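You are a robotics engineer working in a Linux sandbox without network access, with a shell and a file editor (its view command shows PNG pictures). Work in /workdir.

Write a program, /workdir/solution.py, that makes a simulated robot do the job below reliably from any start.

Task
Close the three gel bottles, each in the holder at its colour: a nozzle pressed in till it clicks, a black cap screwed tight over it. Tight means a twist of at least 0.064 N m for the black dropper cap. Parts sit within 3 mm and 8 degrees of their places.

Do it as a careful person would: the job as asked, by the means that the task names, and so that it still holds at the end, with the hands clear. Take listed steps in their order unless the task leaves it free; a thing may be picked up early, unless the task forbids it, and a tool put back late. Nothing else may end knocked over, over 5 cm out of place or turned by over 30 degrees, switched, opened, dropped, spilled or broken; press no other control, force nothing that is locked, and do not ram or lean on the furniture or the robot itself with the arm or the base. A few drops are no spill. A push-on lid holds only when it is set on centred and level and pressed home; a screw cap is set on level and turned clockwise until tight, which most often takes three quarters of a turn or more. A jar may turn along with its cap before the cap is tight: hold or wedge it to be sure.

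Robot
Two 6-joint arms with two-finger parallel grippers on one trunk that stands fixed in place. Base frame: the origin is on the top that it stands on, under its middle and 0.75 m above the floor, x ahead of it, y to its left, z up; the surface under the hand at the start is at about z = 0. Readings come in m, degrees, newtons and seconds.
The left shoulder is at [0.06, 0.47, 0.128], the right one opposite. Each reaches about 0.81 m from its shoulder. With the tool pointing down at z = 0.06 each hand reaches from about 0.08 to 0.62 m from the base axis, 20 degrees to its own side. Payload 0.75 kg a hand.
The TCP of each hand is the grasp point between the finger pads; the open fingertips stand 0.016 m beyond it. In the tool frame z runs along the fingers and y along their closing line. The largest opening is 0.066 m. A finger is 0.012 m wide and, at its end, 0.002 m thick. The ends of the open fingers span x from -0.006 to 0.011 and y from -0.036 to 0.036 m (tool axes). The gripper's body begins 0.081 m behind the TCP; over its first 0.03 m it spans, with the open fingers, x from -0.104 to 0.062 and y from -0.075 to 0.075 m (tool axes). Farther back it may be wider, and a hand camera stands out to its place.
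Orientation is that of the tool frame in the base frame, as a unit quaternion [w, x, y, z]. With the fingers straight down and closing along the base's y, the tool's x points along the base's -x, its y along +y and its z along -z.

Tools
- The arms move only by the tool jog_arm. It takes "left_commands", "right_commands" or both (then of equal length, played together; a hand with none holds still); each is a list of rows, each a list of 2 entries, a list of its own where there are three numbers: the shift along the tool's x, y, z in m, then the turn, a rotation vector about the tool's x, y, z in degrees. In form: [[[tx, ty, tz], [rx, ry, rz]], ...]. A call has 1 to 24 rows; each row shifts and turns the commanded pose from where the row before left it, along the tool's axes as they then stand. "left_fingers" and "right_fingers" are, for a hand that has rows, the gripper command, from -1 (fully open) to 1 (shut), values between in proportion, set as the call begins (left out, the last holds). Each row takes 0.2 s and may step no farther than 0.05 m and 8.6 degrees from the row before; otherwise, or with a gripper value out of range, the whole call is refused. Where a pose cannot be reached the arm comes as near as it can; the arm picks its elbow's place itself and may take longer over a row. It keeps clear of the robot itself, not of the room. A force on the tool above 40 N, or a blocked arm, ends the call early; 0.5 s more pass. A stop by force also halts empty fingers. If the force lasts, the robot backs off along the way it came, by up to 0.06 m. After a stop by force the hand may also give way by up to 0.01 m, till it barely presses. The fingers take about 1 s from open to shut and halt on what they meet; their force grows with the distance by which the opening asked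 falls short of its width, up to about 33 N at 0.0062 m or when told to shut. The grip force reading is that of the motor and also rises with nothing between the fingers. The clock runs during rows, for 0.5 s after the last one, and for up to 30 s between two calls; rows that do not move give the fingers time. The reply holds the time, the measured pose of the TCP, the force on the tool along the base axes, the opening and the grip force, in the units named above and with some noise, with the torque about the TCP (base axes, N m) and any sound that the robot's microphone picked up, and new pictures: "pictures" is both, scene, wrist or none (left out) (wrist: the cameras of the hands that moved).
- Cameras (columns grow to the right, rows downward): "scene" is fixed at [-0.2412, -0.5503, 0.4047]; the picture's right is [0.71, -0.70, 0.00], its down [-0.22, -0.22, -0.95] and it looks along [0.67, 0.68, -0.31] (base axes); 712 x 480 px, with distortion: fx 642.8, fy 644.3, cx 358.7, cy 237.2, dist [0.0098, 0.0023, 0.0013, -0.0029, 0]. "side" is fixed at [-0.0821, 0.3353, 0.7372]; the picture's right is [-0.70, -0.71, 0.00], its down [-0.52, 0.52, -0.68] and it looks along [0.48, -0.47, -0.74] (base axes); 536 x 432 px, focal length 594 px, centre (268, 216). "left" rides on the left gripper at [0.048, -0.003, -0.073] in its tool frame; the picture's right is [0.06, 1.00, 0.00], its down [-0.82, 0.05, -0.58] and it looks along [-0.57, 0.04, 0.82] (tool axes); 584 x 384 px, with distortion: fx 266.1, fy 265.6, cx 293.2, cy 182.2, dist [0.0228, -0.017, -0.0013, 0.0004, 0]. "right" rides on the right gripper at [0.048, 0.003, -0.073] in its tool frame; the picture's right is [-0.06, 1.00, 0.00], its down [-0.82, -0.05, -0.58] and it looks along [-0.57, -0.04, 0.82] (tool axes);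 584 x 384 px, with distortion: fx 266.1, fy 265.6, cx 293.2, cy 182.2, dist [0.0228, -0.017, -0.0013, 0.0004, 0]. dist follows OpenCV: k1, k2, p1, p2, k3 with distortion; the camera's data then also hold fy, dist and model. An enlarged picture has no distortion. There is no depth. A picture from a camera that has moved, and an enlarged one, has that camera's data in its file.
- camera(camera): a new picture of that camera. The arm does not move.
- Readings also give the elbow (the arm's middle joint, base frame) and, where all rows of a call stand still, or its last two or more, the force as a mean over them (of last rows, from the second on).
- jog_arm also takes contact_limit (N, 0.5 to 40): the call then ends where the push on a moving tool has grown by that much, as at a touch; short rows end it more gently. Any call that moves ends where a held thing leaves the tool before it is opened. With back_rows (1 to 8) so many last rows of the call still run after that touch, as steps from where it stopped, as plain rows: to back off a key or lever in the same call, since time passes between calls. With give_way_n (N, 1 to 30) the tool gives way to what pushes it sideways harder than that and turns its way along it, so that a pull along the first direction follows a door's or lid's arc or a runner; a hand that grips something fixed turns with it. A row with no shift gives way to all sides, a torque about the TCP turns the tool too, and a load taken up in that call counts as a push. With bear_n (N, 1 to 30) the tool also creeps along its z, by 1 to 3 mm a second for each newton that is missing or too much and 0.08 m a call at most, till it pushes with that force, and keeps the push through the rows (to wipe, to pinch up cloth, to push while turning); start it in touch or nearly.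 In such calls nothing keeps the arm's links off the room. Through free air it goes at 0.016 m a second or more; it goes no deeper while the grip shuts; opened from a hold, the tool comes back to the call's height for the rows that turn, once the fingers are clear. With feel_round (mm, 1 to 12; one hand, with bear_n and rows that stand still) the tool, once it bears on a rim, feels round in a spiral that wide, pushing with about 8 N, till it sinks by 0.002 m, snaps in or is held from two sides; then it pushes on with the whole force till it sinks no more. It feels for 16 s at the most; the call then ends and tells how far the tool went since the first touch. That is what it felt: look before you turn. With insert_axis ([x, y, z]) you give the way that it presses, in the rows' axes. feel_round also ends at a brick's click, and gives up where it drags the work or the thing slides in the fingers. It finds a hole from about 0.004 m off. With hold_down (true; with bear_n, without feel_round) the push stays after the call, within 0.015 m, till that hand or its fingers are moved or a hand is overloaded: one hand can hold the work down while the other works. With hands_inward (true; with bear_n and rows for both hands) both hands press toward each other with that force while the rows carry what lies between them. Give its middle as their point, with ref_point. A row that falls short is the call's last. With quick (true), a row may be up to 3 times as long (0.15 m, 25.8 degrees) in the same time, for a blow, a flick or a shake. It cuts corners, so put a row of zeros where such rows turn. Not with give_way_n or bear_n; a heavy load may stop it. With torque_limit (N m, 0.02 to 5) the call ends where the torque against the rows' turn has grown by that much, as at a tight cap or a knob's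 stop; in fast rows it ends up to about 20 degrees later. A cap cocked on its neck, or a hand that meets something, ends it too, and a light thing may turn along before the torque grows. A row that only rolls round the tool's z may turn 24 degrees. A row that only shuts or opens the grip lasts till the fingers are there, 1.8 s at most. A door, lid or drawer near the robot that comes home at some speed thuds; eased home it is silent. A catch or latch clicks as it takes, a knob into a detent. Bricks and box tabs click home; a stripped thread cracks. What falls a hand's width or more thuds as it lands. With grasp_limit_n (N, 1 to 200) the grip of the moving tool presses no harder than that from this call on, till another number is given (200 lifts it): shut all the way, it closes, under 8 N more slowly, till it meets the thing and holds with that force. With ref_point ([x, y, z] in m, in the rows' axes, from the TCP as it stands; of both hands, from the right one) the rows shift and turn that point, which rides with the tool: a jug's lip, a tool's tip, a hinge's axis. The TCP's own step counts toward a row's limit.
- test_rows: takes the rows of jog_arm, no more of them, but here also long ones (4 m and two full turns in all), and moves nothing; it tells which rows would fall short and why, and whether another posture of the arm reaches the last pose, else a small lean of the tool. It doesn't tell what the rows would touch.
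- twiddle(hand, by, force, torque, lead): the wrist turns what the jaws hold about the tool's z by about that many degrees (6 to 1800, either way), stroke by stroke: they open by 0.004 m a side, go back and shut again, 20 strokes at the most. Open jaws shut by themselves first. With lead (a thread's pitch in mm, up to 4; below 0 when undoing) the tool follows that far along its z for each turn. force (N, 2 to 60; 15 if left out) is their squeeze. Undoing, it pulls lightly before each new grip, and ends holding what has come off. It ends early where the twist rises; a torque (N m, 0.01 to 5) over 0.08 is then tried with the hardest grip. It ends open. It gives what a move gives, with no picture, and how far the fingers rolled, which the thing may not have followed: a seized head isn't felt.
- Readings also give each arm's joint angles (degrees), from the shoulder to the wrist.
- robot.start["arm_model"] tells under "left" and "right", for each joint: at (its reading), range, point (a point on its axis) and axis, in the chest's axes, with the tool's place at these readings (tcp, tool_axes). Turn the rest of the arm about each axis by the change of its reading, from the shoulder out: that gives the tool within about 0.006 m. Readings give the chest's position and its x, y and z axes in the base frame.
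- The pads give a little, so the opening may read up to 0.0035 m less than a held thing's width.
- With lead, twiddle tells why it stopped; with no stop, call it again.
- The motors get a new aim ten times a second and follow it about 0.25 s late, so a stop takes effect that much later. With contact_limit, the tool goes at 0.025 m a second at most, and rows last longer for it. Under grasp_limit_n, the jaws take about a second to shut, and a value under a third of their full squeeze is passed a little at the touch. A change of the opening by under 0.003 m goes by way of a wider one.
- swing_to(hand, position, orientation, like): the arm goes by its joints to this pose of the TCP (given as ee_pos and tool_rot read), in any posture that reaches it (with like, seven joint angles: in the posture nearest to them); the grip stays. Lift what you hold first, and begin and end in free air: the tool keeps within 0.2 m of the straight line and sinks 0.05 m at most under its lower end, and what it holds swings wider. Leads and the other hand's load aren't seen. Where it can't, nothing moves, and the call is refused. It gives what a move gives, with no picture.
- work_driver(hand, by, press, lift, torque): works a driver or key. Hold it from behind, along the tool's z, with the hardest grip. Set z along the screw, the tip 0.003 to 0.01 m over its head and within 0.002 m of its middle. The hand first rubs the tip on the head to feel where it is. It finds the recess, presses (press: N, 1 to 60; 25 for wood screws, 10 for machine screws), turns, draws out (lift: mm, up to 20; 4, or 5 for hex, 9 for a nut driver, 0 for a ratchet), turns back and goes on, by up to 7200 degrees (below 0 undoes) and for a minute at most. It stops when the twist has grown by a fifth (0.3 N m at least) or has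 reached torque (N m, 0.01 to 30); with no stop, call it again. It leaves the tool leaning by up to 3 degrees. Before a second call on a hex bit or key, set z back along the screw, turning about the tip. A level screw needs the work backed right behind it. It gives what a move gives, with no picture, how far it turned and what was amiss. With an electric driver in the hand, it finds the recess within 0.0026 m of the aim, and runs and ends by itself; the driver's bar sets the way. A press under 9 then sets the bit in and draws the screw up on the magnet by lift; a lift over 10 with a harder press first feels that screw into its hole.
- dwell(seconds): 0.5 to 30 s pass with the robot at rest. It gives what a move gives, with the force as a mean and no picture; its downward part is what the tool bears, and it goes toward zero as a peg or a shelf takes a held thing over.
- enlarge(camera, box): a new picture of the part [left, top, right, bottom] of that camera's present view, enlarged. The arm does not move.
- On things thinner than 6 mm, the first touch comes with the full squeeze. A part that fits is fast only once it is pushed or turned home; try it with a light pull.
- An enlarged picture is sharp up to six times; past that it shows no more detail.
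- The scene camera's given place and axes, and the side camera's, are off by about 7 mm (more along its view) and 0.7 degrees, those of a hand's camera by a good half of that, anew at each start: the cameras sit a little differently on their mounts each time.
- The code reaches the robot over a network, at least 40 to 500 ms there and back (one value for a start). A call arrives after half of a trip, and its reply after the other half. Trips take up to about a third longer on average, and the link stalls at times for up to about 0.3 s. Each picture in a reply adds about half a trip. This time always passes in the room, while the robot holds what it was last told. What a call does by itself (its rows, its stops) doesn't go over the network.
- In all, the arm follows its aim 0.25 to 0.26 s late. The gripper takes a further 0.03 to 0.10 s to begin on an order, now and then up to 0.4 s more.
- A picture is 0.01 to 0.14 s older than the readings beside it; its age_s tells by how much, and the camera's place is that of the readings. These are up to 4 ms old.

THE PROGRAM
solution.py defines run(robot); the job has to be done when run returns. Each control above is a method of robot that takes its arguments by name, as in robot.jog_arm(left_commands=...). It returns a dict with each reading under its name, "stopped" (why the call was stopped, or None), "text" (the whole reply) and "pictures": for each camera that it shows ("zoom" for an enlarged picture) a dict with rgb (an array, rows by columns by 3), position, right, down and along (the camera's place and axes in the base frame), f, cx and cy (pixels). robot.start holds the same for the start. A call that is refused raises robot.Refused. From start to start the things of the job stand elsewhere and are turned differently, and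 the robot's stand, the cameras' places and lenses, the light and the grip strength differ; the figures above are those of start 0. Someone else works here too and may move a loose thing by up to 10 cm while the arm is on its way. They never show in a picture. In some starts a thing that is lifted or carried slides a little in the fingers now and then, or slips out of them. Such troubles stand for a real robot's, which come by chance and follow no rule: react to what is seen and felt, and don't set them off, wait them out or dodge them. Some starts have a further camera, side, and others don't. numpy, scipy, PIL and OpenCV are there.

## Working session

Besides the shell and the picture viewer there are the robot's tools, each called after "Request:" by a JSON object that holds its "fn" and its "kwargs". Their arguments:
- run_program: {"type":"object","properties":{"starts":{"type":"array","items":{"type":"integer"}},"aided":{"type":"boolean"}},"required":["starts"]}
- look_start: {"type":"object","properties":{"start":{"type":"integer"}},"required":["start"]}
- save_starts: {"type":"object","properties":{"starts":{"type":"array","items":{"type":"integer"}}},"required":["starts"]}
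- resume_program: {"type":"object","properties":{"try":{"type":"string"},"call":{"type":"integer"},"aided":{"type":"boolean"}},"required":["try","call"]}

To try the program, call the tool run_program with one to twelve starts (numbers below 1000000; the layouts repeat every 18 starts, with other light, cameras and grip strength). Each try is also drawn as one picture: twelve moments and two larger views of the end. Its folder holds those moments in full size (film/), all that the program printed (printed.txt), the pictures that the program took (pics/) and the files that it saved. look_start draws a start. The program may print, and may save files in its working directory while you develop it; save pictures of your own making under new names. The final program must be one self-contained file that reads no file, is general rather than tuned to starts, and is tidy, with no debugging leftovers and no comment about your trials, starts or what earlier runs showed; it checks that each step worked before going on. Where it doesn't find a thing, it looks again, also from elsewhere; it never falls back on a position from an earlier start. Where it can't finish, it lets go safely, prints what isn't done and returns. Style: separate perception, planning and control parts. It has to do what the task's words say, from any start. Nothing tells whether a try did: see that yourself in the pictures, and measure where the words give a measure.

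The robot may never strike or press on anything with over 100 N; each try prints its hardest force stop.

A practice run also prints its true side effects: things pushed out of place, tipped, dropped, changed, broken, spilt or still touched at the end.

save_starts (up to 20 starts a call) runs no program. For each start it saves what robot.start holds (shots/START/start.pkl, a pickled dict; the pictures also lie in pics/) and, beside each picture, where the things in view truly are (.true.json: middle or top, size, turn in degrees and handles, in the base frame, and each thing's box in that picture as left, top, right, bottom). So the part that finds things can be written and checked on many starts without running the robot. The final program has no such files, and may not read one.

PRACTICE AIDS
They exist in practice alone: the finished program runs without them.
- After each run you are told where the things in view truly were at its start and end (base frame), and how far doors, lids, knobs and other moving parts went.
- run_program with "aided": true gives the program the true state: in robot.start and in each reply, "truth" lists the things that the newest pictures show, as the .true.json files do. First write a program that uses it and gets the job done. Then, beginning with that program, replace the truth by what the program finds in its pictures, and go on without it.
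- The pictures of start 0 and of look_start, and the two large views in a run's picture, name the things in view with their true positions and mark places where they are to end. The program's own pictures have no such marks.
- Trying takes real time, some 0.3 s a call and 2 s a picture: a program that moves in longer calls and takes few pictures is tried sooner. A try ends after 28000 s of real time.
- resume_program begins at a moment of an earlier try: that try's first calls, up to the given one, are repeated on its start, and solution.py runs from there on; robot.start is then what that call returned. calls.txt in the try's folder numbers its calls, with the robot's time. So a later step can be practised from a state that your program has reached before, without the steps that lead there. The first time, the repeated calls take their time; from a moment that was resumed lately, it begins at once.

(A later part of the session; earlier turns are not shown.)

```bash
cd /workdir; cat dev/src/20_perception.py | head -450
```

```text
# ======================================================================================
# Perception
# ======================================================================================

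def tool_reading(reply, side):
    w, x, y, z = reply[f"{side}_tool_rot"]
    return frame(Rotation.from_quat([x, y, z, w]).as_matrix(), reply[f"{side}_ee_pos"])


def rigid(pose):
    return frame(Rotation.from_matrix(pose[:3, :3]).as_matrix(), pose[:3, 3])


class View:
    """A hand camera's picture. Its pose starts as the stated one and is corrected by an ArmModel."""

    def __init__(self, reply, side):
        picture = reply["pictures"][side]
        self.side, self.opening = side, reply[f"{side}_opening"]
        self.image = cv2.GaussianBlur(np.asarray(picture["rgb"], np.float32), (0, 0), 0.7)
        self.focal = np.array([picture["f"], picture.get("fy", picture["f"])])
        self.centre = np.array([picture["cx"], picture["cy"]]) - 0.5
        self.distortion = picture.get("dist", np.zeros(5))
        self.stated = rigid(frame(np.array([picture[axis] for axis in ("right", "down", "along")]).T,
                                  picture["position"]))
        self.stated_mount = inverse(tool_reading(reply, side)) @ self.stated
        self.pose, self.tool, self.joints = self.stated, None, None
        self.clear = np.ones(self.image.shape[:2], np.uint8)

    @property
    def eye(self):
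        return self.pose[:3, 3]

    def moved(self, pose):
        """The same picture, taken to be seen from another pose."""
        other = copy.copy(self)
        other.pose = pose
        return other

    def distort(self, flat):
        k1, k2, p1, p2 = self.distortion[:4]
        x, y = flat[..., 0], flat[..., 1]
        r2 = np.minimum(x * x + y * y, 2.2)
        gain = 1 + r2 * (k1 + k2 * r2)
        return np.stack([x * (gain + 2 * p1 * y) + p2 * (r2 + 2 * x * x),
                         y * (gain + 2 * p2 * x) + p1 * (r2 + 2 * y * y)], -1)

    def project(self, points):
        local = (points - self.eye) @ self.pose[:3, :3]
        return self.distort(local[..., :2] / np.maximum(local[..., 2:], 1e-3)) * self.focal + self.centre

    def on_plane(self, pixels, z):
        flat = seen = (np.asarray(pixels, float) - self.centre) / self.focal
        for _ in range(3):
            flat = flat + seen - self.distort(flat)
        rays = np.concatenate([flat, np.ones_like(flat[..., :1])], -1) @ self.pose[:3, :3].T
        return self.eye + rays * (z - self.eye[2]) / np.minimum(rays[..., 2:], -0.05)

    def scale(self, point):
        """Pixels per metre at a point."""
        return self.focal[0] / max((point - self.eye) @ self.pose[:3, 2], 0.02)

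    def slopes(self, points, normals):
        """How far points move along picture normals for each metre that they move in the room."""
        local = (points - self.eye) @ self.pose[:3, :3]
        depth, across = np.maximum(local[:, 2:], 1e-3), normals * self.focal
        return (np.c_[across, -(across * local[:, :2] / depth).sum(1)] / depth) @ self.pose[:3, :3].T

    def sample(self, layer, pixels):
        """Values of a layer at a table of pixels; zero outside the picture."""
        return cv2.remap(layer, pixels.astype(np.float32), None, cv2.INTER_LINEAR)

    def sees(self, pixels):
        column, row = np.moveaxis(np.rint(np.clip(pixels, -1, 1e4)).astype(int), -1, 0)
        rows, columns = self.clear.shape
        inside = (column > 0) & (column < columns - 1) & (row > 0) & (row < rows - 1)
        return inside & (self.clear[row * inside, column * inside] > 0)

    def cover(self, layer, points, margin=0):
        """Clear the part of a layer that the convex hull of some points hides."""
        hull = cv2.convexHull(np.int32(np.clip(self.project(points), -2e4, 2e4)))
        cv2.fillConvexPoly(layer, hull, 0)
        if margin:
            cv2.polylines(layer, [hull], True, 0, 2 * margin)

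    def without(self, hulls, margin=2):
        """The same picture, with what these convex hulls hide left out."""
        other = copy.copy(self)
        other.clear = self.clear.copy()
        for points in hulls:
            self.cover(other.clear, points, margin)
        return other

    def edge_pixels(self, pose, edges):
        """Where edges lie in the picture, and the normals that point to their right."""
        points = apply(pose, edges.points)
        pixels = self.project(points)
        way = unit(self.project(points + 1e-4 * edges.tangents @ pose[:3, :3].T) - pixels)
        return pixels, np.c_[-way[:, 1], way[:, 0]]


@dataclass
class Matches:
    """Model points, and for each the line in a picture that it should lie on."""
    points: np.ndarray
    pixels: np.ndarray
    normals: np.ndarray
    weights: np.ndarray
    reach: float

    def errors(self, view, pose):
        return ((view.project(apply(pose, self.points)) - self.pixels) * self.normals).sum(1)

    def equations(self, view, pose, centre):
        """Normal equations for a step (see nudged) of the model about a centre."""
        points, errors = apply(pose, self.points), self.errors(view, pose)
        slopes = view.slopes(points, self.normals)
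        rows = np.c_[slopes, np.cross(points - centre, slopes)]
        weighted = rows.T * (self.weights / (1 + (4 * errors / self.reach) ** 2) ** 1.5 / 0.6 ** 2)
        return weighted @ rows, weighted @ errors


def match(view, pose, edges, reach):
    """Look across each edge, up to reach pixels either way, for the colour step that it should show."""
    pixels, normals = view.edge_pixels(pose, edges)
    offsets = np.arange(-reach - 1, reach + 1.01, 0.5)
    seen = view.sees(pixels)
    pixels, normals, edges = pixels[seen], normals[seen], edges[seen]
    if not seen.any():
        return Matches(edges.points, pixels, normals, np.zeros(0), reach)
    lines = pixels[:, None] + offsets[:, None] * normals[:, None]
    colours = view.sample(view.image, lines)
    profile = np.einsum("nsc,nc->ns", colours, edges.steps / (colours.mean(1) + 10))
    drop = profile[:, :-2] - profile[:, 2:]
    before, here, after, offsets = drop[:, :-2], drop[:, 1:-1], drop[:, 2:], offsets[2:-2]
    peaks = (here >= before) & (here > after) & (here > 0.01) & view.sees(lines[:, 2:-2])
    merit = peaks * np.sqrt(np.abs(here)) * np.exp(-1.4 * (offsets / reach) ** 2)
    best = np.arange(len(pixels)), merit.argmax(1)
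    bend = np.minimum(before - 2 * here + after, -1e-9)[best]
    offset = peaks[best] * (offsets[best[1]] + 0.25 * (before - after)[best] / bend)
    weights = peaks[best] * np.minimum(1, here[best] / 0.05)
    return Matches(edges.points, pixels + offset[:, None] * normals, normals, weights, reach)


def support(view, pose, edges, width, shifts=np.zeros((1, 3))):
    """How well a picture bears out edges, for each shift of the model: (sum of agreement, sum of weight)."""
    if not len(edges.points):
        return np.zeros((2, len(shifts)))
    points = apply(pose, edges.points)
    pixels = view.project(points + shifts[:, None])
    across = view.edge_pixels(pose, edges)[1] * max(1.0, width * view.scale(points.mean(0)))
    left, right = view.sample(view.image, pixels - across), view.sample(view.image, pixels + across)
    contrast = ((left - right) / (left + right + 20) * unit(edges.steps)).sum(-1)
    weights = view.sees(pixels) * np.linalg.norm(edges.steps, axis=1)
    return np.array([(np.tanh(contrast / 0.07) * weights).sum(1), weights.sum(1)])


def spread(shift, tilt, rise=None, spin=None):
    """Weights that hold a fitted pose near its first guess, from the deviations that are expected."""
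    deviations = [shift, shift, shift if rise is None else rise, tilt, tilt, tilt if spin is None else spin]
    return np.diag(np.array(deviations) ** -2.0)


def fit(pose, centre, edges_in, views, firmness, reaches):
    """Move a model till its edges lie on those in the pictures. Reaches are in metres, from wide to fine."""
    first, pivot = pose @ frame(position=centre), frame(position=centre)
    for reach in reaches:
        found = [match(view, pose, edges_in(view, pose), max(2.0, reach * view.scale(apply(pose, centre))))
                 for view in views]
        for _ in range(3):
            normal, pull = firmness.copy(), firmness @ difference(pose @ pivot, first)
            for view, matches in zip(views, found):
                more_normal, more_pull = matches.equations(view, pose, apply(pose, centre))
                normal, pull = normal + more_normal, pull + more_pull
            pose = nudged(pose, -np.linalg.solve(normal, pull), apply(pose, centre))
    return pose


# --------------------------------------------------------------------------------------
# Where the hands truly are
# --------------------------------------------------------------------------------------

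FINGER_CORNERS = np.array([(x, y, z) for z, *span in FINGER_SECTIONS for x in span[:2] for y in span[2:]])


def finger_edges(opening):
    return sum((outline(finger(FINGER_OUTLINE, opening, side)[k:k + 2], 2 * MM, side * BRIGHT, closed=False)
                for side in (1, -1) for k in (0, 1, 3)), Edges(*np.zeros((3, 0, 3))))


class ArmModel:
    """Tells where a hand and its camera truly are from the motors' readings.

    The errors are an offset for each joint and the sag of shoulder, elbow and wrist under their load.
    """

    ERROR_SPREAD = np.array([0.7, 0.7, 0.7, 2, 2, 4, 0.5, 0.5, 0.3]) * DEG
    MOUNT_SPREAD = np.array([4 * MM] * 3 + [0.4 * DEG] * 3)

    def __init__(self, start, side):
        self.chain = Chain(start, side)
        self.errors, self.mount_error = np.zeros(9), np.zeros(6)
        self.stated_mount = View(start, side).stated_mount

    @property
    def mount(self):
        return nudged(self.stated_mount, self.mount_error)

    def misreading(self, q, errors):
        tool, elbow, wrist, axes = self.chain.links(q)
        load = 0.4 * tool[..., :3, 3] + 0.6 * wrist
        levers = [(np.cross(UP, load - pivot) * axes[..., joint, :]).sum(-1) / usual
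                  for joint, pivot, usual in ((1, self.chain.shoulder, 0.3), (2, elbow, 0.25), (4, wrist, 0.08))]
        sag = errors[..., 6:] * (np.stack(levers, -1) - (1, 1, 0))
        return errors[..., :6] + sag @ np.eye(6)[[1, 2, 4]]

    def true_joints(self, q):
        return q + self.misreading(q, self.errors)

    def pose(self, q):
        return self.chain.pose(self.true_joints(q))

    def joints(self, pose):
        """The readings at which the tool truly has a pose; NaN where it is out of reach."""
        true = self.chain.joints(pose)
        return true - self.misreading(true - self.errors[:6], self.errors)

    def camera_slopes(self, q):
        """How the camera's pose changes with the errors and the mount's error."""
        errors = self.errors + 1e-5 * np.eye(9)
        tool = self.pose(q)
        cameras = list(self.chain.pose(q + self.misreading(q, errors)) @ self.mount)
        cameras += [tool @ nudged(self.mount, 1e-5 * step) for step in np.eye(6)]
        return np.array([difference(camera, tool @ self.mount) for camera in cameras]).T / 1e-5

    def place(self, view):
        """Give a view its true pose and leave the fingers out of it."""
        view.joints = self.chain.joints(view.stated @ inverse(self.stated_mount))
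        view.tool = self.pose(view.joints)
        view.pose = view.tool @ self.mount
        view.clear[:] = 1
        for side in (1, -1):
            view.cover(view.clear, apply(view.tool, finger(FINGER_CORNERS, view.opening, side)), 3)
        return view

    def find_mount(self, views):
        """Fit the camera's place on the hand to the open fingers, which stay put while the room passes by."""
        self.stated_mount = rigid(np.mean([view.stated_mount for view in views], 0))
        still = views[0].moved(self.stated_mount)
        still.image = np.median([view.image for view in views], 0).astype(np.float32)
        still.clear = np.ones_like(still.clear)
        edges, eye = finger_edges(WIDE_OPEN), self.stated_mount[:3, 3]
        shifts = lattice(15 * MM, 15 * MM, 2.5 * MM)
        hand = frame(position=shifts[support(still, np.eye(4), edges, 2 * MM, shifts)[0].argmax()])
        hand = fit(hand, eye, lambda *_: edges, [still], spread(5 * MM, 0.4 * DEG), np.array([3, 2, 1, 0.5]) * MM)
        self.mount_error = difference(inverse(hand) @ self.stated_mount, self.stated_mount)
        return match(still.moved(self.mount), np.eye(4), edges, 2)


def lattice(across, up, spacing):
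    """Shifts on a grid that spans so far either way."""
    flat, rise = (np.arange(-int(span / spacing + 1e-6), span / spacing + 1e-6) * spacing for span in (across, up))
    return np.stack(np.meshgrid(flat, flat, rise), -1).reshape(-1, 3)


class Calibration:
    """Adjusts both arm models and the fixtures' places together, so that all the pictures agree."""

    WOBBLE = np.array([0.3 * MM] * 3 + [0.05 * DEG] * 3)
    FLAT = [0, 1, 5]

    def __init__(self, models, views):
        self.models, self.views, self.places = models, views, {}
        self.wobble = np.zeros((len(views), 6))
        self.fingers = {side: model.find_mount([view for view in views if view.side == side])
                        for side, model in models.items()}
        for view in views:
            models[view.side].place(view)

    def step(self, sightings):
        """One Gauss-Newton step. sightings holds, for each view, a dict of Matches by fixture."""
        names, arms = list(self.places), list(self.models.values())
        first_place = 15 * len(arms)
        first_view = first_place + 3 * len(names)
        values = np.concatenate([np.r_[arm.errors, arm.mount_error] for arm in arms]
                                + [np.zeros(3 * len(names)), self.wobble.ravel()])
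        firmness = np.concatenate([ArmModel.ERROR_SPREAD, ArmModel.MOUNT_SPREAD] * len(arms)
                                  + [np.ones(3 * len(names))] + [self.WOBBLE] * len(self.views)) ** -2.0
        normal, pull = np.diag(firmness), firmness * values

        def add(equations, slopes):
            normal[:] += slopes.T @ equations[0] @ slopes
            pull[:] += slopes.T @ equations[1]

        for index, (view, sighting) in enumerate(zip(self.views, sightings)):
            model, camera = self.models[view.side], np.zeros((6, len(values)))
            camera[:, 15 * arms.index(model):][:, :15] = model.camera_slopes(view.joints)
            camera[:, first_view + 6 * index:][:, :6] = np.eye(6)
            for name, matches in sighting.items():
                slopes, column = -camera, first_place + 3 * names.index(name)
                slopes[self.FLAT, column + np.arange(3)] = 1
                slopes[:3, column + 2] = np.cross(UP, view.eye - self.places[name][:3, 3])
                add(matches.equations(view, self.places[name], view.eye), slopes)
        for index, (side, model) in enumerate(self.models.items()):
            view = next(view for view in self.views if view.side == side).moved(model.mount)
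            add(self.fingers[side].equations(view, np.eye(4), view.eye), -np.eye(6, len(values), 15 * index + 9))

        values = values - np.linalg.solve(normal, pull)
        for model, own in zip(arms, values[:first_place].reshape(-1, 15)):
            model.errors, model.mount_error = own[:9], own[9:]
        for name, own in zip(names, values[first_place:first_view].reshape(-1, 3)):
            self.places[name] = nudged(self.places[name], own @ np.eye(6)[self.FLAT])
        self.wobble = values[first_view:].reshape(-1, 6)
        for view, wobble in zip(self.views, self.wobble):
            model = self.models[view.side]
            view.pose = nudged(model.pose(view.joints) @ model.mount, wobble)

    def sight(self, reaches):
        return [{name: match(view, self.places[name], FIXTURE_EDGES[name], reach) for name, reach in reaches.items()}
                for view in self.views]

    def solve(self):
        """The scene's fixtures, or None if the pictures cannot be made to agree."""
        pairs = holder_dots(self.views)
        if not pairs:
            return None
        self.places["holder"] = pairs[0].holder
        for reach in (200, 60, 20, 8):
            self.step([{"holder": dot_matches([pair for pair in pairs if pair.view is view], reach)}
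                       for view in self.views])
        for reach in (8, 6, 4, 3):
            self.step(self.sight({"holder": reach}))
        self.places["board"] = find_board(self.views)
        for reach in (12, 10, 8, 6, 4, 3, 2.5, 2, 2):
            self.step(self.sight({"holder": min(reach, 4), "board": reach}))
        if self.agreement() < 0.6:
            return None
        return Scene(self.places["holder"], self.places["board"], find_leaflet(self.views, self.places["board"]))

    def agreement(self):
        """The least share of a fixture's edges that lie where they should, among the views that show much of it."""
        shares = [np.mean((np.abs(matches.errors(view, self.places[name])) < 1) & (matches.weights > 0))
                  for view, sighting in zip(self.views, self.sight({"holder": 2, "board": 2}))
                  for name, matches in sighting.items() if len(matches.points) > 60]
        return np.percentile(shares, 15) if shares else 0.0


# --------------------------------------------------------------------------------------
# Fixtures
# --------------------------------------------------------------------------------------

def painted(image):
    """Masks of the red, green and blue pixels."""
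    hue, strength, value = cv2.split(cv2.cvtColor(image, cv2.COLOR_RGB2HSV))
    return {"red": ((hue < 16) | (hue > 335)) & (strength > 0.27) & (value > 55),
            "green": (hue > 75) & (hue < 160) & (strength > 0.22) & (value > 35),
            "blue": (hue > 198) & (hue < 240) & (strength > 0.27) & (value > 45)}


@dataclass
class DotPair:
    view: View
    holder: np.ndarray
    points: np.ndarray
    pixels: np.ndarray


def holder_dots(views):
    """Pairs of coloured dots, spaced as on the holder, that agree on where it stands."""
    pairs = []
    for view in views:
        dots = []
        for colour, mask in painted(view.image).items():
            _, _, stats, centres = cv2.connectedComponentsWithStats(mask * view.clear)
            for (_, _, width, height, count), pixel in zip(stats[1:], centres[1:]):
                if count > max(12, 0.55 * width * height):
                    spot, right, below = view.on_plane(pixel + np.array([(0, 0), (1, 0), (0, 1)]), HOLDER_TOP)
                    area = count * np.linalg.norm(np.cross(right - spot, below - spot))
                    if 0.45 < area / (np.pi * DOT_RADIUS ** 2) < 1.7:
                        dots.append((np.array([POCKET_ALONG[colour], DOT_ACROSS, HOLDER_TOP]), pixel, spot))
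        for pair in itertools.combinations(dots, 2):
            points, pixels, spots = map(np.array, zip(*pair))
            span = points[1, 0] - points[0, 0]
            if span and abs(np.linalg.norm(spots[1] - spots[0]) / abs(span) - 1) < 0.13:
                way = (spots[1] - spots[0]) / span
                rotation = about(2, np.arctan2(way[1], way[0]))
                pairs.append(DotPair(view, frame(rotation, spots.mean(0) - rotation @ points.mean(0)), points, pixels))

    def agree(a, b):
        step = difference(a.holder, b.holder)
        return np.linalg.norm(step[:3]) < 0.05 and abs(step[5]) < 15 * DEG

    return max(([pair] + [other for other in pairs if other is not pair and agree(pair, other)] for pair in pairs),
               key=len, default=[])


def dot_matches(pairs, reach):
    points = np.reshape([pair.points for pair in pairs], (-1, 3)).repeat(2, 0)
    pixels = np.reshape([pair.pixels for pair in pairs], (-1, 2)).repeat(2, 0)
    return Matches(points, pixels, np.tile(np.eye(2), (2 * len(pairs), 1)), np.ones(len(points)), reach)


CELL = 4 * MM
GROUND = np.stack(np.meshgrid(np.arange(-0.04, 0.68, CELL), np.arange(-0.52, 0.52, CELL), [0.0], indexing="ij"),
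                  -1)[:, :, 0]


def vote(views, layers, points, doubt=0.5):
    """The mean of each view's layer at a table of points, over the views that see them."""
    total, count = 0.0, doubt
    for view, layer in zip(views, layers):
        pixels = view.project(points)
        seen = view.sees(pixels).reshape(points.shape[:2] + (1,) * (layer.ndim - 2))
        total, count = total + view.sample(layer, pixels) * seen, count + seen
    return np.float32(total / count)


def greyness(view):
    """From 1 on the board and on paper to -1 on the wooden table."""
    red, _, blue = cv2.split(view.image)
    warmth = (red - blue) / (red + blue + 10)
    return np.clip((np.percentile(warmth[view.clear > 0], 85) - warmth) * 12 - 1.2, -1, 1)


def best_border(layer, yaws, inner, outer):
    """The level frame in which a map is highest in one rectangle and lowest in a wider one around it."""
    best = (-np.inf, None)
    for yaw in yaws:
        kernel = np.zeros((161, 161), np.float32)
        for corners, value in ((outer, -1), (inner, 1)):
            cells = apply(level_frame(0, 0, 0, yaw), corners)[:, 1::-1] / CELL + 80
            cv2.fillConvexPoly(kernel, np.int32(cells * 16), value, shift=4)
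        kernel /= np.where(kernel > 0, (kernel > 0).sum(), (kernel < 0).sum())
        scores = cv2.filter2D(layer, -1, kernel, borderType=cv2.BORDER_CONSTANT)
        cell = np.unravel_index(scores.argmax(), scores.shape)
        best = max(best, (scores[cell], level_frame(*GROUND[cell], yaw)), key=lambda found: found[0])
    return best[1]


def find_board(views):
    grey = vote(views, map(greyness, views), GROUND + UP * BOARD_TOP)
    return best_border(grey, np.arange(-130, -49, 2) * DEG, rectangle(0, BOARD_SIZE),
                       rectangle(0, np.add(BOARD_SIZE, 0.03)))


def fixture_score(name, pose, views):
    agreement, weight = sum(support(view, pose, FIXTURE_EDGES[name], 0.5 * MM) for view in views)[:, 0]
    return agreement / (weight + 3)
```

```bash
cd /workdir; sed -n 450,630p dev/src/20_perception.py; cat dev/src/30_planning.py
```

```text
    return agreement / (weight + 3)


def fit_fixture(name, pose, views, reaches):
    pose = fit(pose, np.zeros(3), lambda *_: FIXTURE_EDGES[name], views, spread(0.02, 1e-4, 1e-5, 0.1), reaches)
    return level_frame(*pose[:2, 3], 0, heading(pose))


def find_leaflet(views, board):
    """The leaflet stands behind the board; its lower edge shows as a grey strip on the table."""
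    paper = vote(views, map(greyness, views), GROUND + UP * LEAFLET_FOOT)
    paper[apply(inverse(board), GROUND)[..., 1] < BOARD_SIZE[1] / 2] = -1
    width = LEAFLET_SIZE[0]
    pose = best_border(paper, np.arange(-110, -69, 1.5) * DEG, rectangle(0, (width, 0.03), (0, 0.015)),
                       rectangle(0, (width + 0.06, 0.05), (0, 0.005)))
    pose = fit_fixture("leaflet", pose, views, np.array([14, 10, 7, 5, 3]) * MM)
    return pose if fixture_score("leaflet", pose, views) > 0.25 else None


def holder_hulls(holder):
    return [apply(holder, np.vstack([rectangle(z, HOLDER_SIZE) for z in (BOARD_TOP, HOLDER_TOP)]))]


def part_hulls(part):
    return list(apply(part.pose, part.kind.solid.corners))


# --------------------------------------------------------------------------------------
# Parts
# --------------------------------------------------------------------------------------

LIKELY = 0.55


def part_edges(part):
    def edges_in(view, pose):
        return part.kind.solid.edges(apply(inverse(pose), view.eye), pose[2, :3], part.colour)
    return edges_in


def part_scores(part, views, width, shifts=np.zeros((1, 3))):
    agreement, weight = sum(support(view, part.pose, part_edges(part)(view, part.pose), width, shifts)
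                            for view in views)
    return agreement / (weight + 4)


def scan(part, views, across, up):
    """The part, shifted to where its edges are borne out best."""
    shifts = lattice(across, up, 1.8 * part.kind.detail)
    scores = part_scores(part, views, 1.1 * part.kind.detail, shifts)
    return replace(part, pose=shifted(part.pose, shifts[scores.argmax()]), score=scores.max())


def refine(part, views, firmness):
    reaches = np.array([2.5, 1.8, 1.2, 0.8, 0.5]) * part.kind.detail
    part = replace(part, pose=fit(part.pose, UP * part.kind.bulk, part_edges(part), views, firmness, reaches))
    return replace(part, score=part_scores(part, views, 0.4 * MM)[0])


def stand(part, views, floor):
    """Fit a part that stands upright on a floor of known height."""
    pose = level_frame(*part.middle[:2], floor, heading(part.pose))
    part = refine(replace(part, pose=pose), views, spread(5 * MM, 0.05 * DEG, 0.1 * MM, 20 * DEG))
    return replace(part, pose=level_frame(*part.pose[:3, 3], heading(part.pose)))


def settle(part, views, scene):
    """Fit a part freely, and again as standing on its floor if it turns out to be upright."""
    part = refine(part, views, spread(5 * MM, 12 * DEG))
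    floors = {scene.floor(part.middle + shift) for shift in lattice(4 * MM, 0, 4 * MM)}
    floor = min(floors, key=lambda z: abs(z - part.pose[2, 3]))
    if lean(part.pose) < 12 * DEG and abs(floor - part.pose[2, 3]) < 4 * MM:
        standing = stand(part, views, floor)
        return standing if standing.score > part.score - 0.08 else part
    return part


def guesses(kind, colour, spot, upright):
    """The ways in which a part may stand, or else lie or lean, about a spot."""
    if upright:
        angles = [(yaw, 0, 0) for yaw in range(0, 90 if kind.square else 1, 10)]
    else:
        postures = [(90, 0), (90, 25), (90, -25), (60, 0)] if kind.square else [(98, 0), (70, 0)]
        angles = [(yaw, tilt, roll) for yaw in range(0, 360, 15) for tilt, roll in postures]
    for yaw, tilt, roll in np.array(angles) * DEG:
        rotation = about(2, yaw) @ about(1, tilt) @ about(2, roll)
        height = BOARD_TOP / 2 + kind.radius * np.sin(tilt) + kind.bulk * max(np.cos(tilt), 0)
        yield Part(kind, colour, frame(rotation, np.r_[spot[:2], height] - rotation[:, 2] * kind.bulk))


def best_views(views, spot, radius, count):
    """Near views, from differing sides, that show the room around a spot."""
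    around = spot + lattice(radius, 0, radius)
    merits = {view: view.sees(view.project(around)).mean() ** 3 * view.scale(spot) for view in views}
    chosen = []
    while len(chosen) < count and max(merits.values(), default=0) > 150:
        chosen.append(max(merits, key=merits.get))
        way = unit(chosen[-1].eye - spot)
        merits = {view: merit * min(1.0, 0.4 + np.linalg.norm(unit(view.eye - spot) - way))
                  for view, merit in merits.items() if view is not chosen[-1]}
    return chosen


def examine(kind, colour, spot, views, scene):
    """The pose that best explains the pictures of a spot as showing a part of this kind."""
    views, best = best_views(views, spot, kind.length / 3, 4), Part(kind, colour, np.eye(4))
    for upright in (True, False):
        if len(views) >= 2 and best.score < kind.sure:
            scanned = sorted((scan(guess, views, 5.5 * kind.detail, 5.5 * MM)
                              for guess in guesses(kind, colour, spot, upright)), key=lambda part: -part.score)
            best = max([best] + [settle(part, views, scene) for part in scanned[:2 if upright else 5]],
                       key=lambda part: part.score)
    return best


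def likeness(view, kind, colour):
    """For each pixel, from 0 to 1, how much it looks like a part of this kind."""
    if colour:
        return np.float32(painted(view.image)[colour])
    brightness = view.image.max(2)
    usual = np.median(brightness[view.clear > 0])
    if kind is CAP:
        return np.clip((0.6 - brightness / usual) * 4, 0, 1)
    blue = np.uint8(cv2.GaussianBlur(view.image[..., 2], (0, 0), 0.7))
    around = np.zeros_like(blue)
    for angle in np.arange(12) * np.pi / 12:
        end = np.rint(22 * np.array([np.cos(angle), np.sin(angle)])).astype(int)
        line = cv2.line(np.zeros((45, 45), np.uint8), 22 - end, 22 + end, 1)
        around = np.maximum(around, cv2.dilate(cv2.erode(blue, line), line[::-1, ::-1]))
    pale = view.image.min(2) > np.maximum(0.7 * brightness, 0.6 * usual)
    return pale * np.clip((np.float32(blue) / (np.float32(around) + 5) - 1.01) * 8, 0, 1)


def free_ground(scene, points):
    """Whether a loose part could be at these points."""
    x, y = points[..., 0], points[..., 1]
    free = (np.hypot(x, y) > 0.055) & (np.hypot(x - 0.04, np.abs(y) - 0.47) > 0.13) & (y > -0.47)
    if scene.leaflet is not None:
        face = apply(inverse(scene.leaflet @ LEAFLET_FACE), points)
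        free &= (face[..., 2] > 2 * MM) | (np.abs(face[..., 0]) > LEAFLET_SIZE[0] / 2)
    return free


def spots(kind, colour, views, scene):
    """Places where all pictures show something like a part of this kind, the likeliest first."""
    layers = [likeness(view, kind, colour) for view in views]
    heights = np.linspace(kind.radius - 2 * MM, BOARD_TOP + kind.length / 2, 3)
    votes = np.array([vote(views, layers, GROUND + UP * z, 0.8) ** 2 * free_ground(scene, GROUND + UP * z)
                      for z in heights])
    votes = ndimage.gaussian_filter(votes, (0.6, *[0.6 * kind.radius / CELL] * 2))
    peaks = (votes == ndimage.maximum_filter(votes, (5, *[int(2.5 * kind.radius / CELL) | 1] * 2))) & (votes > 0.02)
    for level, row, column in np.argwhere(peaks)[np.argsort(-votes[peaks])]:
        yield GROUND[row, column] + UP * heights[level]


def find_parts(kind, colour, count, views, scene):
    """Up to count parts of one kind that the scene does not hold yet."""
    views = [view.without(hull for part in scene.parts for hull in part_hulls(part)) for view in views]
    fixtures = holder_hulls(scene.holder) if kind is NOZZLE else []
    if scene.leaflet is not None:
        fixtures.append(apply(scene.leaflet, LEAFLET_CORNERS))
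    found = []

    def apart(point):
        return all(np.linalg.norm(point - part.middle) > kind.radius + part.kind.radius - 3 * MM
                   for part in scene.parts + found)

    for spot in itertools.islice(filter(apart, spots(kind, colour, [view.without(fixtures) for view in views], scene)),
                                 count + 4):
        part = examine(kind, colour, spot, views, scene)
        if part.score > LIKELY and apart(part.middle):
            found.append(part)
        if sum(part.score > kind.sure - 0.05 for part in found) >= count:
            break
    return sorted(found, key=lambda part: -part.score)[:count]


# ======================================================================================
# Planning
# ======================================================================================

GRIP_DEPTH = 11.6 * MM      # a part's axis crosses the fingers this far beyond the TCP
HOVER = 55 * MM             # length of the straight way to and from a grip
FAR = 30 * MM               # clearances beyond this are all alike
TIGHT = 2.5 * MM            # least clearance on a slow, straight way

# Boxes in the tool frame (x, y and z ranges): rail, motor, and the two camera housings.
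HAND_BOXES = np.array([[(-24, 30), (-75, 75), (-96, -72)], [(-35, 12), (-20, 20), (-130, -96)],
                       [(-108, -55), (-21, 21), (-135, -95)], [(20, 62), (-10, 10), (-90, -68)]]) * MM


def box_skin(ranges):
    """Points spread over a box's faces."""
    grid = np.stack(np.meshgrid(*(np.linspace(a, b, int((b - a) / (15 * MM)) + 2) for a, b in ranges)), -1)
    points = grid.reshape(-1, 3)
    return points[np.isclose(points[:, :, None], ranges).any((1, 2))]


def finger_skin():
    points = []
    for z in np.array([15.6, 10, 4, -3, -10, -20, -32, -45, -58]) * MM:
        x0, x1, y0, y1 = (np.interp(-z, -FINGER_SECTIONS[:, 0], column) for column in FINGER_SECTIONS.T[1:])
        points += [(x, y, z) for x in np.linspace(x0, x1, 3 if z > -15 * MM else 4) for y in (y0, y1)]
    return np.array(points)


FINGER_SKIN = finger_skin()
BODY_SKIN = np.vstack([box_skin(ranges) for ranges in HAND_BOXES])
CAMERA_CORNERS = np.array(list(itertools.product(*HAND_BOXES[2])))


def ready_opening(kind):
    return kind.width + 12 * MM


class Room:
    """The things that a hand must keep clear of, as boxes with rounded upright edges."""

    def __init__(self, scene=None, without=(), hands=()):
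        self.things = []
        self.add(np.eye(4), (0.104, 0.104), 0, 0.035, corner=0.052)
        self.add(np.eye(4), (0.084, 0.084), 0, 0.1, corner=0.042)
        self.add(np.eye(4), (0.05, 0.05), 0, 0.9, corner=0.025)
        for y in (0.47, -0.47):
            self.add(level_frame(0.03, y, 0), (0.26, 0.21), 0, 0.03, corner=0.04)
            self.add(level_frame(0.06, y, 0), (0.16, 0.16), 0, 0.2, corner=0.08)
        self.add(level_frame(0.32, -0.7, 0), (0.6, 0.45), 0, 0.09)
        for hand in hands:
            self.add(hand, (0.23, 0.23), -0.26, 0.02, corner=0.115)
        if scene is None:
            self.add(level_frame(0.3, 0, 0), (1.0, 1.0), 0, 0.12)
            self.add(level_frame(0.6, 0, 0), (0.2, 0.7), 0, 0.27)
            return
        self.add(scene.board, BOARD_SIZE, -0.1, BOARD_TOP, give=1.5 * MM)
        self.add(scene.board @ level_frame(0, RACK_AHEAD, 0), RACK_SIZE, 0, RACK_TOP, give=1 * MM)
        self.add(scene.holder, HOLDER_SIZE, 0, HOLDER_TOP)
        if scene.leaflet is not None:
            face = scene.leaflet @ LEAFLET_FACE @ level_frame(0, LEAFLET_SIZE[1] / 2, 0)
            self.add(face, LEAFLET_SIZE, -0.1, 0)
        for part in scene.parts:
            if part not in without:
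                self.add_part(part)

    def add(self, pose, size, low, high, corner=0.0, give=0.0):
        corners = apply(pose, np.vstack([rectangle(z, size) for z in (low, high)]))
        self.things.append((inverse(pose @ frame(position=UP * (low + high) / 2)),
                            np.r_[size, high - low] / 2, corner, give, corners.min(0), corners.max(0)))

    def add_part(self, part):
        kind = part.kind
        shoulder, neck = {BOTTLE: (60 * MM, 10 * MM), NOZZLE: (20 * MM, 4 * MM), CAP: (28 * MM, 8.5 * MM)}[kind]
        self.add(part.pose, (2 * kind.radius,) * 2, 0, shoulder, corner=3 * MM if kind.square else kind.radius)
        self.add(part.pose, (2 * neck,) * 2, 0, kind.length, corner=neck)

    def distance(self, points, reach=FAR, table=True):
        """From each of a list of points to the nearest thing; only right up to reach."""
        nearest = points[:, 2] + 1.5 * MM if table else np.full(len(points), reach)
        x, y, z = np.ascontiguousarray(points.T)
        for back, half, corner, give, low, high in self.things:
            near = np.flatnonzero((z < high[2] + reach) & (y > low[1] - reach) & (y < high[1] + reach)
                                  & (x > low[0] - reach) & (x < high[0] + reach))
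            out = np.abs(apply(back, points[near])) - half + (corner, corner, 0)
            flat = np.hypot(*np.maximum(out[:, :2], 0).T) + np.minimum(out[:, :2].max(1), 0) - corner
            gap = np.maximum(np.maximum(flat, out[:, 2]), np.hypot(np.maximum(flat, 0), np.maximum(out[:, 2], 0)))
            nearest[near] = np.minimum(nearest[near], gap + give)
        return nearest

    def clearance(self, model, q, opening, load=np.zeros((0, 3))):
        """How far an arm stays from everything, and from itself, at each of a list of readings."""
        if not len(q):
            return np.zeros(0)
        tool, elbow, wrist, _ = model.chain.links(model.true_joints(q))
        fingers = np.vstack([finger(FINGER_SKIN, opening, side) for side in (1, -1)])
        skin = apply(tool, np.vstack([fingers, BODY_SKIN, load]))
        padding = np.r_[(FINGER_SKIN[0, 2] - fingers[:, 2]) * 0.03, [3 * MM] * len(BODY_SKIN), np.zeros(len(load))]
        gaps = self.distance(skin.reshape(-1, 3)).reshape(len(q), -1) - padding
        forearm = wrist[:, None] + np.linspace(0, 1, 11)[:, None] * (elbow - wrist)[:, None]
        limbs = np.concatenate([apply(tool, np.outer([-0.13, -0.16, -0.19], UP)), forearm], 1)
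        limb_gaps = self.distance(limbs.reshape(-1, 3), 0.08).reshape(len(q), -1) - 0.042
        own = np.linalg.norm(apply(tool, CAMERA_CORNERS)[:, :, None] - forearm[:, None], axis=-1).min((1, 2)) - 0.025
        return np.minimum.reduce([gaps.min(1), limb_gaps.min(1), own, np.full(len(q), FAR)])


def joint_room(model, q):
    """The angle to the nearest joint limit, a stretched elbow or a straight wrist; NaN out of reach."""
    low, high = model.chain.limits.T
    return np.minimum(q - np.maximum(low, np.array([-180, -180, 24, -180, 15, -180]) * DEG), high - q).min(-1)


def strain(model, room, poses, opening):
    """What it costs to hold the tool at each of these poses; infinite where it cannot be there."""
    q = model.joints(poses)
    spare, cost = joint_room(model, q), np.full(len(poses), np.inf)
    able = np.flatnonzero(spare > 3 * DEG)
    gap = room.clearance(model, q[able], opening)
    cost[able] = np.where(gap < TIGHT, np.inf, np.maximum(12 * MM - gap, 0) / (4 * MM))
    return cost + np.nan_to_num(np.maximum(25 * DEG - spare, 0) / (12 * DEG) + np.abs(q[:, 5]) / 8)


def backed_off(poses, length=HOVER):
    return poses @ frame(position=-UP * length)


def between(a, b):
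    """Joint angles from a to b, in small steps."""
    return np.linspace(a, b, int((np.abs(b - a) / (1, 1, 1, 2, 2, 4)).max() / (1.2 * DEG)) + 2)


def straight(model, start, end, step=3 * MM):
    """Readings that take the tool in a straight line from one pose to another."""
    change = difference(end, start)
    count = int(max(np.linalg.norm(change[:3]) / step, np.linalg.norm(change[3:]) / (step * 8))) + 1
    return model.joints(np.array([nudged(start, change * share) for share in np.arange(1, count + 1) / count]))


def route(model, room, start, end, opening, load=np.zeros((0, 3))):
    """Joint angles that lead from start to end: up, across by way of one stop if need be, and down."""
    spare = min(joint_room(model, start) - 2 * DEG, 0)

    def gap(path):
        return room.clearance(model, path, opening, load).min() if (joint_room(model, path) > spare).all() else -np.inf

    def rises(q):
        pose = model.pose(q)
        least = min(gap(q[None]), TIGHT) - 0.5 * MM
        paths = [np.vstack([q, straight(model, pose, shifted(pose, UP * height), 10 * MM)])
                 for height in (0.0, 0.025, 0.05, 0.08, 0.12)]
        return paths[:1] + [path for path in paths[1:] if np.isfinite(path).all() and gap(path) > least]

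    def over(x, y, z):
        return model.joints(frame(DOWN, (x, y * np.sign(model.chain.shoulder[1]), z)))

    ends = sorted(itertools.product(rises(start), rises(end)), key=lambda pair: len(pair[0]) + len(pair[1]))
    stops = [np.r_[over(x, y, z)[:5], (start[5] + end[5]) / 2]
             for z in (0.2, 0.27) for y in (0.1, 0.25) for x in (0.24, 0.32, 0.17)]
    for margin in (18 * MM, 8 * MM):
        for up, down in ends:
            if gap(np.array([up[-1], down[-1]])) > margin and gap(between(up[-1], down[-1])) > margin:
                return [up, between(up[-1], down[-1]), down[::-1]]
    up, down = ends[-1]
    for margin in (8 * MM, min(gap(np.array([up[-1], down[-1]])), 5 * MM) - 1 * MM):
        for stop in [(up[-1] + down[-1]) / 2] + sorted(stops, key=lambda q: np.abs(q - up[-1] / 2 - down[-1] / 2).sum()):
            across = [between(up[-1], stop), between(stop, down[-1])]
            if gap(np.vstack(across)) > max(margin, 0):
                return [up, *across, down[::-1]]
    return None


def grip_pose(kind, slant):
    """The tool's pose in a part's frame, the fingers closing along its y and slanting from its axis."""
    sideways = np.minimum(np.abs(slant) / (40 * DEG), 1)
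    height = np.interp(sideways, (0, 1), kind.grip_heights)
    off_centre = 2.5 * MM * (sideways if kind is CAP else np.ones_like(sideways))
    touch = np.stack([off_centre, 0 * sideways, GRIP_DEPTH + 0 * sideways], -1)
    return frame(about(1, slant) @ DOWN, height[..., None] * UP) @ frame(position=-touch)


def resting(kind, spot, yaws, tilt):
    """Poses of a part whose bulk is over a spot and whose lowest point is on it."""
    lowest = (kind.solid.corners @ about(1, tilt)[2]).min()
    rotations = about(2, yaws) @ about(1, tilt)
    return frame(rotations, spot - UP * lowest - rotations[..., 2] * kind.bulk * (1, 1, 0))


@dataclass
class Move:
    """One pick and place. The part's frame is first spun about its axis so that the fingers close along its y."""
    side: str
    spin: float
    slant: float
    cost: float
    target: np.ndarray = None
    last: bool = False


class Planner:
    """Finds the next move that brings a part nearer to its seat: straight there, or by way of the table."""

    YAWS = np.arange(0, 360, 15) * DEG

    def __init__(self, models, scene, part, seat, base, parked):
        self.models, self.scene, self.part, self.seat, self.kind = models, scene, part, seat, part.kind
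        self.rooms = {side: Room(scene, [part], [parked[other] for other in SIDES if other != side]) for side in SIDES}
        self.spots = self.free_spots()
        self.seatings = {side: self.best_seating(side, Room(scene, [part, *base])) for side in SIDES}

    def rate(self, side, poses, room=None):
        """The cost of gripping or letting go at these poses, the ways there and back included."""
        model, room, opening = self.models[side], room or self.rooms[side], ready_opening(self.kind)
        tilt, roll = np.pi - lean(poses), np.abs(np.arcsin(poses[:, 2, 1]))
        cost = np.where((tilt < 62 * DEG) & (roll < 32 * DEG), (tilt / (40 * DEG)) ** 2 + roll / (10 * DEG), np.inf)
        for way, width, share in ((poses, opening, 1), (backed_off(poses, HOVER / 2), opening, 0.1),
                                  (backed_off(poses), WIDE_OPEN, 0.3), (shifted(poses, UP * HOVER), opening, 0.3)):
            able = np.isfinite(cost)
            cost[able] += share * strain(model, room, way[able], width)
        return cost

    def spins(self, part):
        if self.kind.square:
            return np.arange(4) * np.pi / 2
        return self.YAWS + np.arctan2(part.pose[2, 1], part.pose[2, 0])

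    def picks(self, part):
        """The best grip on a part for each hand and slant."""
        slants = np.array([0, -15, 15, -30, 30]) if part.upright else np.arange(-120, 121, 4)
        spins, found = self.spins(part), []
        poses = part.pose @ frame(about(2, spins)) @ grip_pose(self.kind, slants * DEG)[:, None]
        for side in SIDES:
            costs = self.rate(side, poses.reshape(-1, 4, 4)).reshape(len(slants), -1)
            found += [Move(side, spins[cost.argmin()], slant * DEG, cost.min())
                      for slant, cost in zip(slants, costs) if np.isfinite(cost.min())]
        return sorted(found, key=lambda move: move.cost)

    def best_seating(self, side, room):
        targets = self.seat @ frame(about(2, np.arange(4) * np.pi / 2 if self.kind.square else self.YAWS))
        grips = targets @ grip_pose(self.kind, np.array(0.0))
        costs = self.rate(side, grips, room) + strain(self.models[side], room, backed_off(grips, HOVER + 15 * MM),
                                                      self.kind.width) * 0.1
        return costs.min(), targets[costs.argmin()]

    def free_spots(self):
        """Level places to put a part down, roomy ones near its seat first."""
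        grid = np.array([(x, y, 0.0) for x in np.arange(0.12, 0.48, 0.02) for y in np.arange(-0.38, 0.39, 0.02)])
        reach = self.kind.length - self.kind.bulk + 5 * MM
        floors = np.array([[self.scene.floor(point + shift) for shift in lattice(reach, 0, reach)] for point in grid])
        grid = (grid + UP * floors[:, :1])[np.ptp(floors, axis=1) == 0]
        room = Room(self.scene, [self.part])
        room.things = [thing for thing in room.things if thing[-1][2] > BOARD_TOP + MM]
        space = room.distance(grid * (1, 1, 0) + UP * 0.015, 0.1, table=False)
        merits = np.minimum(space, reach + 0.03) - 0.1 * np.linalg.norm(grid - self.seat[:3, 3], axis=1)
        merits[(space < reach + 8 * MM) | ~free_ground(self.scene, grid)] = -np.inf
        spots = []
        while np.isfinite(merits.max()) and len(spots) < 20:
            spots.append(grid[merits.argmax()])
            merits[np.linalg.norm(grid - spots[-1], axis=1) < 0.065] = -np.inf
        return spots

    def puts(self, picks, spot, tilts, yaws):
        """Moves that leave the part on a spot at one of these tilts, the easiest first."""
        targets = np.concatenate([resting(self.kind, spot, yaws, tilt) for tilt in tilts])
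        extra = np.minimum(lean(targets), 20 * DEG) / (10 * DEG)
        moves = []
        for pick in picks:
            costs = pick.cost + extra + self.rate(pick.side, targets @ grip_pose(self.kind, np.array(pick.slant)))
            moves += [replace(pick, cost=cost, target=target) for cost, target in zip(costs, targets) if cost < np.inf]
        return sorted(moves, key=lambda move: move.cost)

    def stagings(self, part, picks, lying):
        """Moves worth trying that stand the part on a free spot, or else lay it down there."""
        if lying:
            picks = [pick for side in SIDES for pick in [pick for pick in picks if pick.side == side][:2]]
            for spot in self.spots[:8]:
                moves = self.puts(picks, spot, (self.kind.lying, -self.kind.lying), self.YAWS[::3])
                headings = {}
                for move in moves:
                    headings.setdefault(tuple(np.round(move.target[:2, 2], 2)), move)
                yield from headings.values()
        else:
            picks = [pick for pick in picks if abs(pick.slant) < 61 * DEG]
            slack = 0.0 if part.upright else self.kind.rights_itself
            best = [move for spot in self.spots
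                    for move in self.puts(picks, spot, sorted({-slack, 0.0, slack}), self.YAWS[::2])[:1]]
            yield from sorted(best, key=lambda move: round(move.cost))

    def search(self, part, depth):
        picks = self.picks(part)
        direct = [replace(pick, cost=pick.cost + self.seatings[pick.side][0], target=self.seatings[pick.side][1],
                          last=True) for pick in picks if part.upright and pick.slant == 0]
        direct = min(direct, key=lambda move: move.cost, default=None)
        if direct and np.isfinite(direct.cost):
            return direct
        for lying in (False, True)[:min(depth, 1 if part.upright else 2)]:
            for move in self.stagings(part, picks, lying):
                pose = move.target if lying else level_frame(*move.target[:3, 3], heading(move.target))
                if self.search(replace(part, pose=pose), depth - 1):
                    return move
        return None

    def next_move(self):
        if all(cost == np.inf for cost, _ in self.seatings.values()):
            return None
        return self.search(self.part, 1) or self.search(self.part, 2)


def viewpoints(model, room, point, distance):
    """Readings from which a hand's camera has a point clear of the fingers, and the ways it then looks."""
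    ahead = model.mount[:3, 3] + distance * np.array([-np.sin(17 * DEG), 0, np.cos(17 * DEG)])
    rotations = np.concatenate([about(2, Planner.YAWS) @ DOWN @ about(1, tilt * DEG) for tilt in (0, 15, -15, -30)])
    poses = frame(rotations, point) @ frame(position=-ahead)
    costs = strain(model, room, poses, WIDE_OPEN) + (np.pi - lean(poses)) / (40 * DEG)
    able = costs < 3.5
    return model.joints(poses[able]), unit(point - (poses[able] @ model.mount)[:, :3, 3]), costs[able]
```

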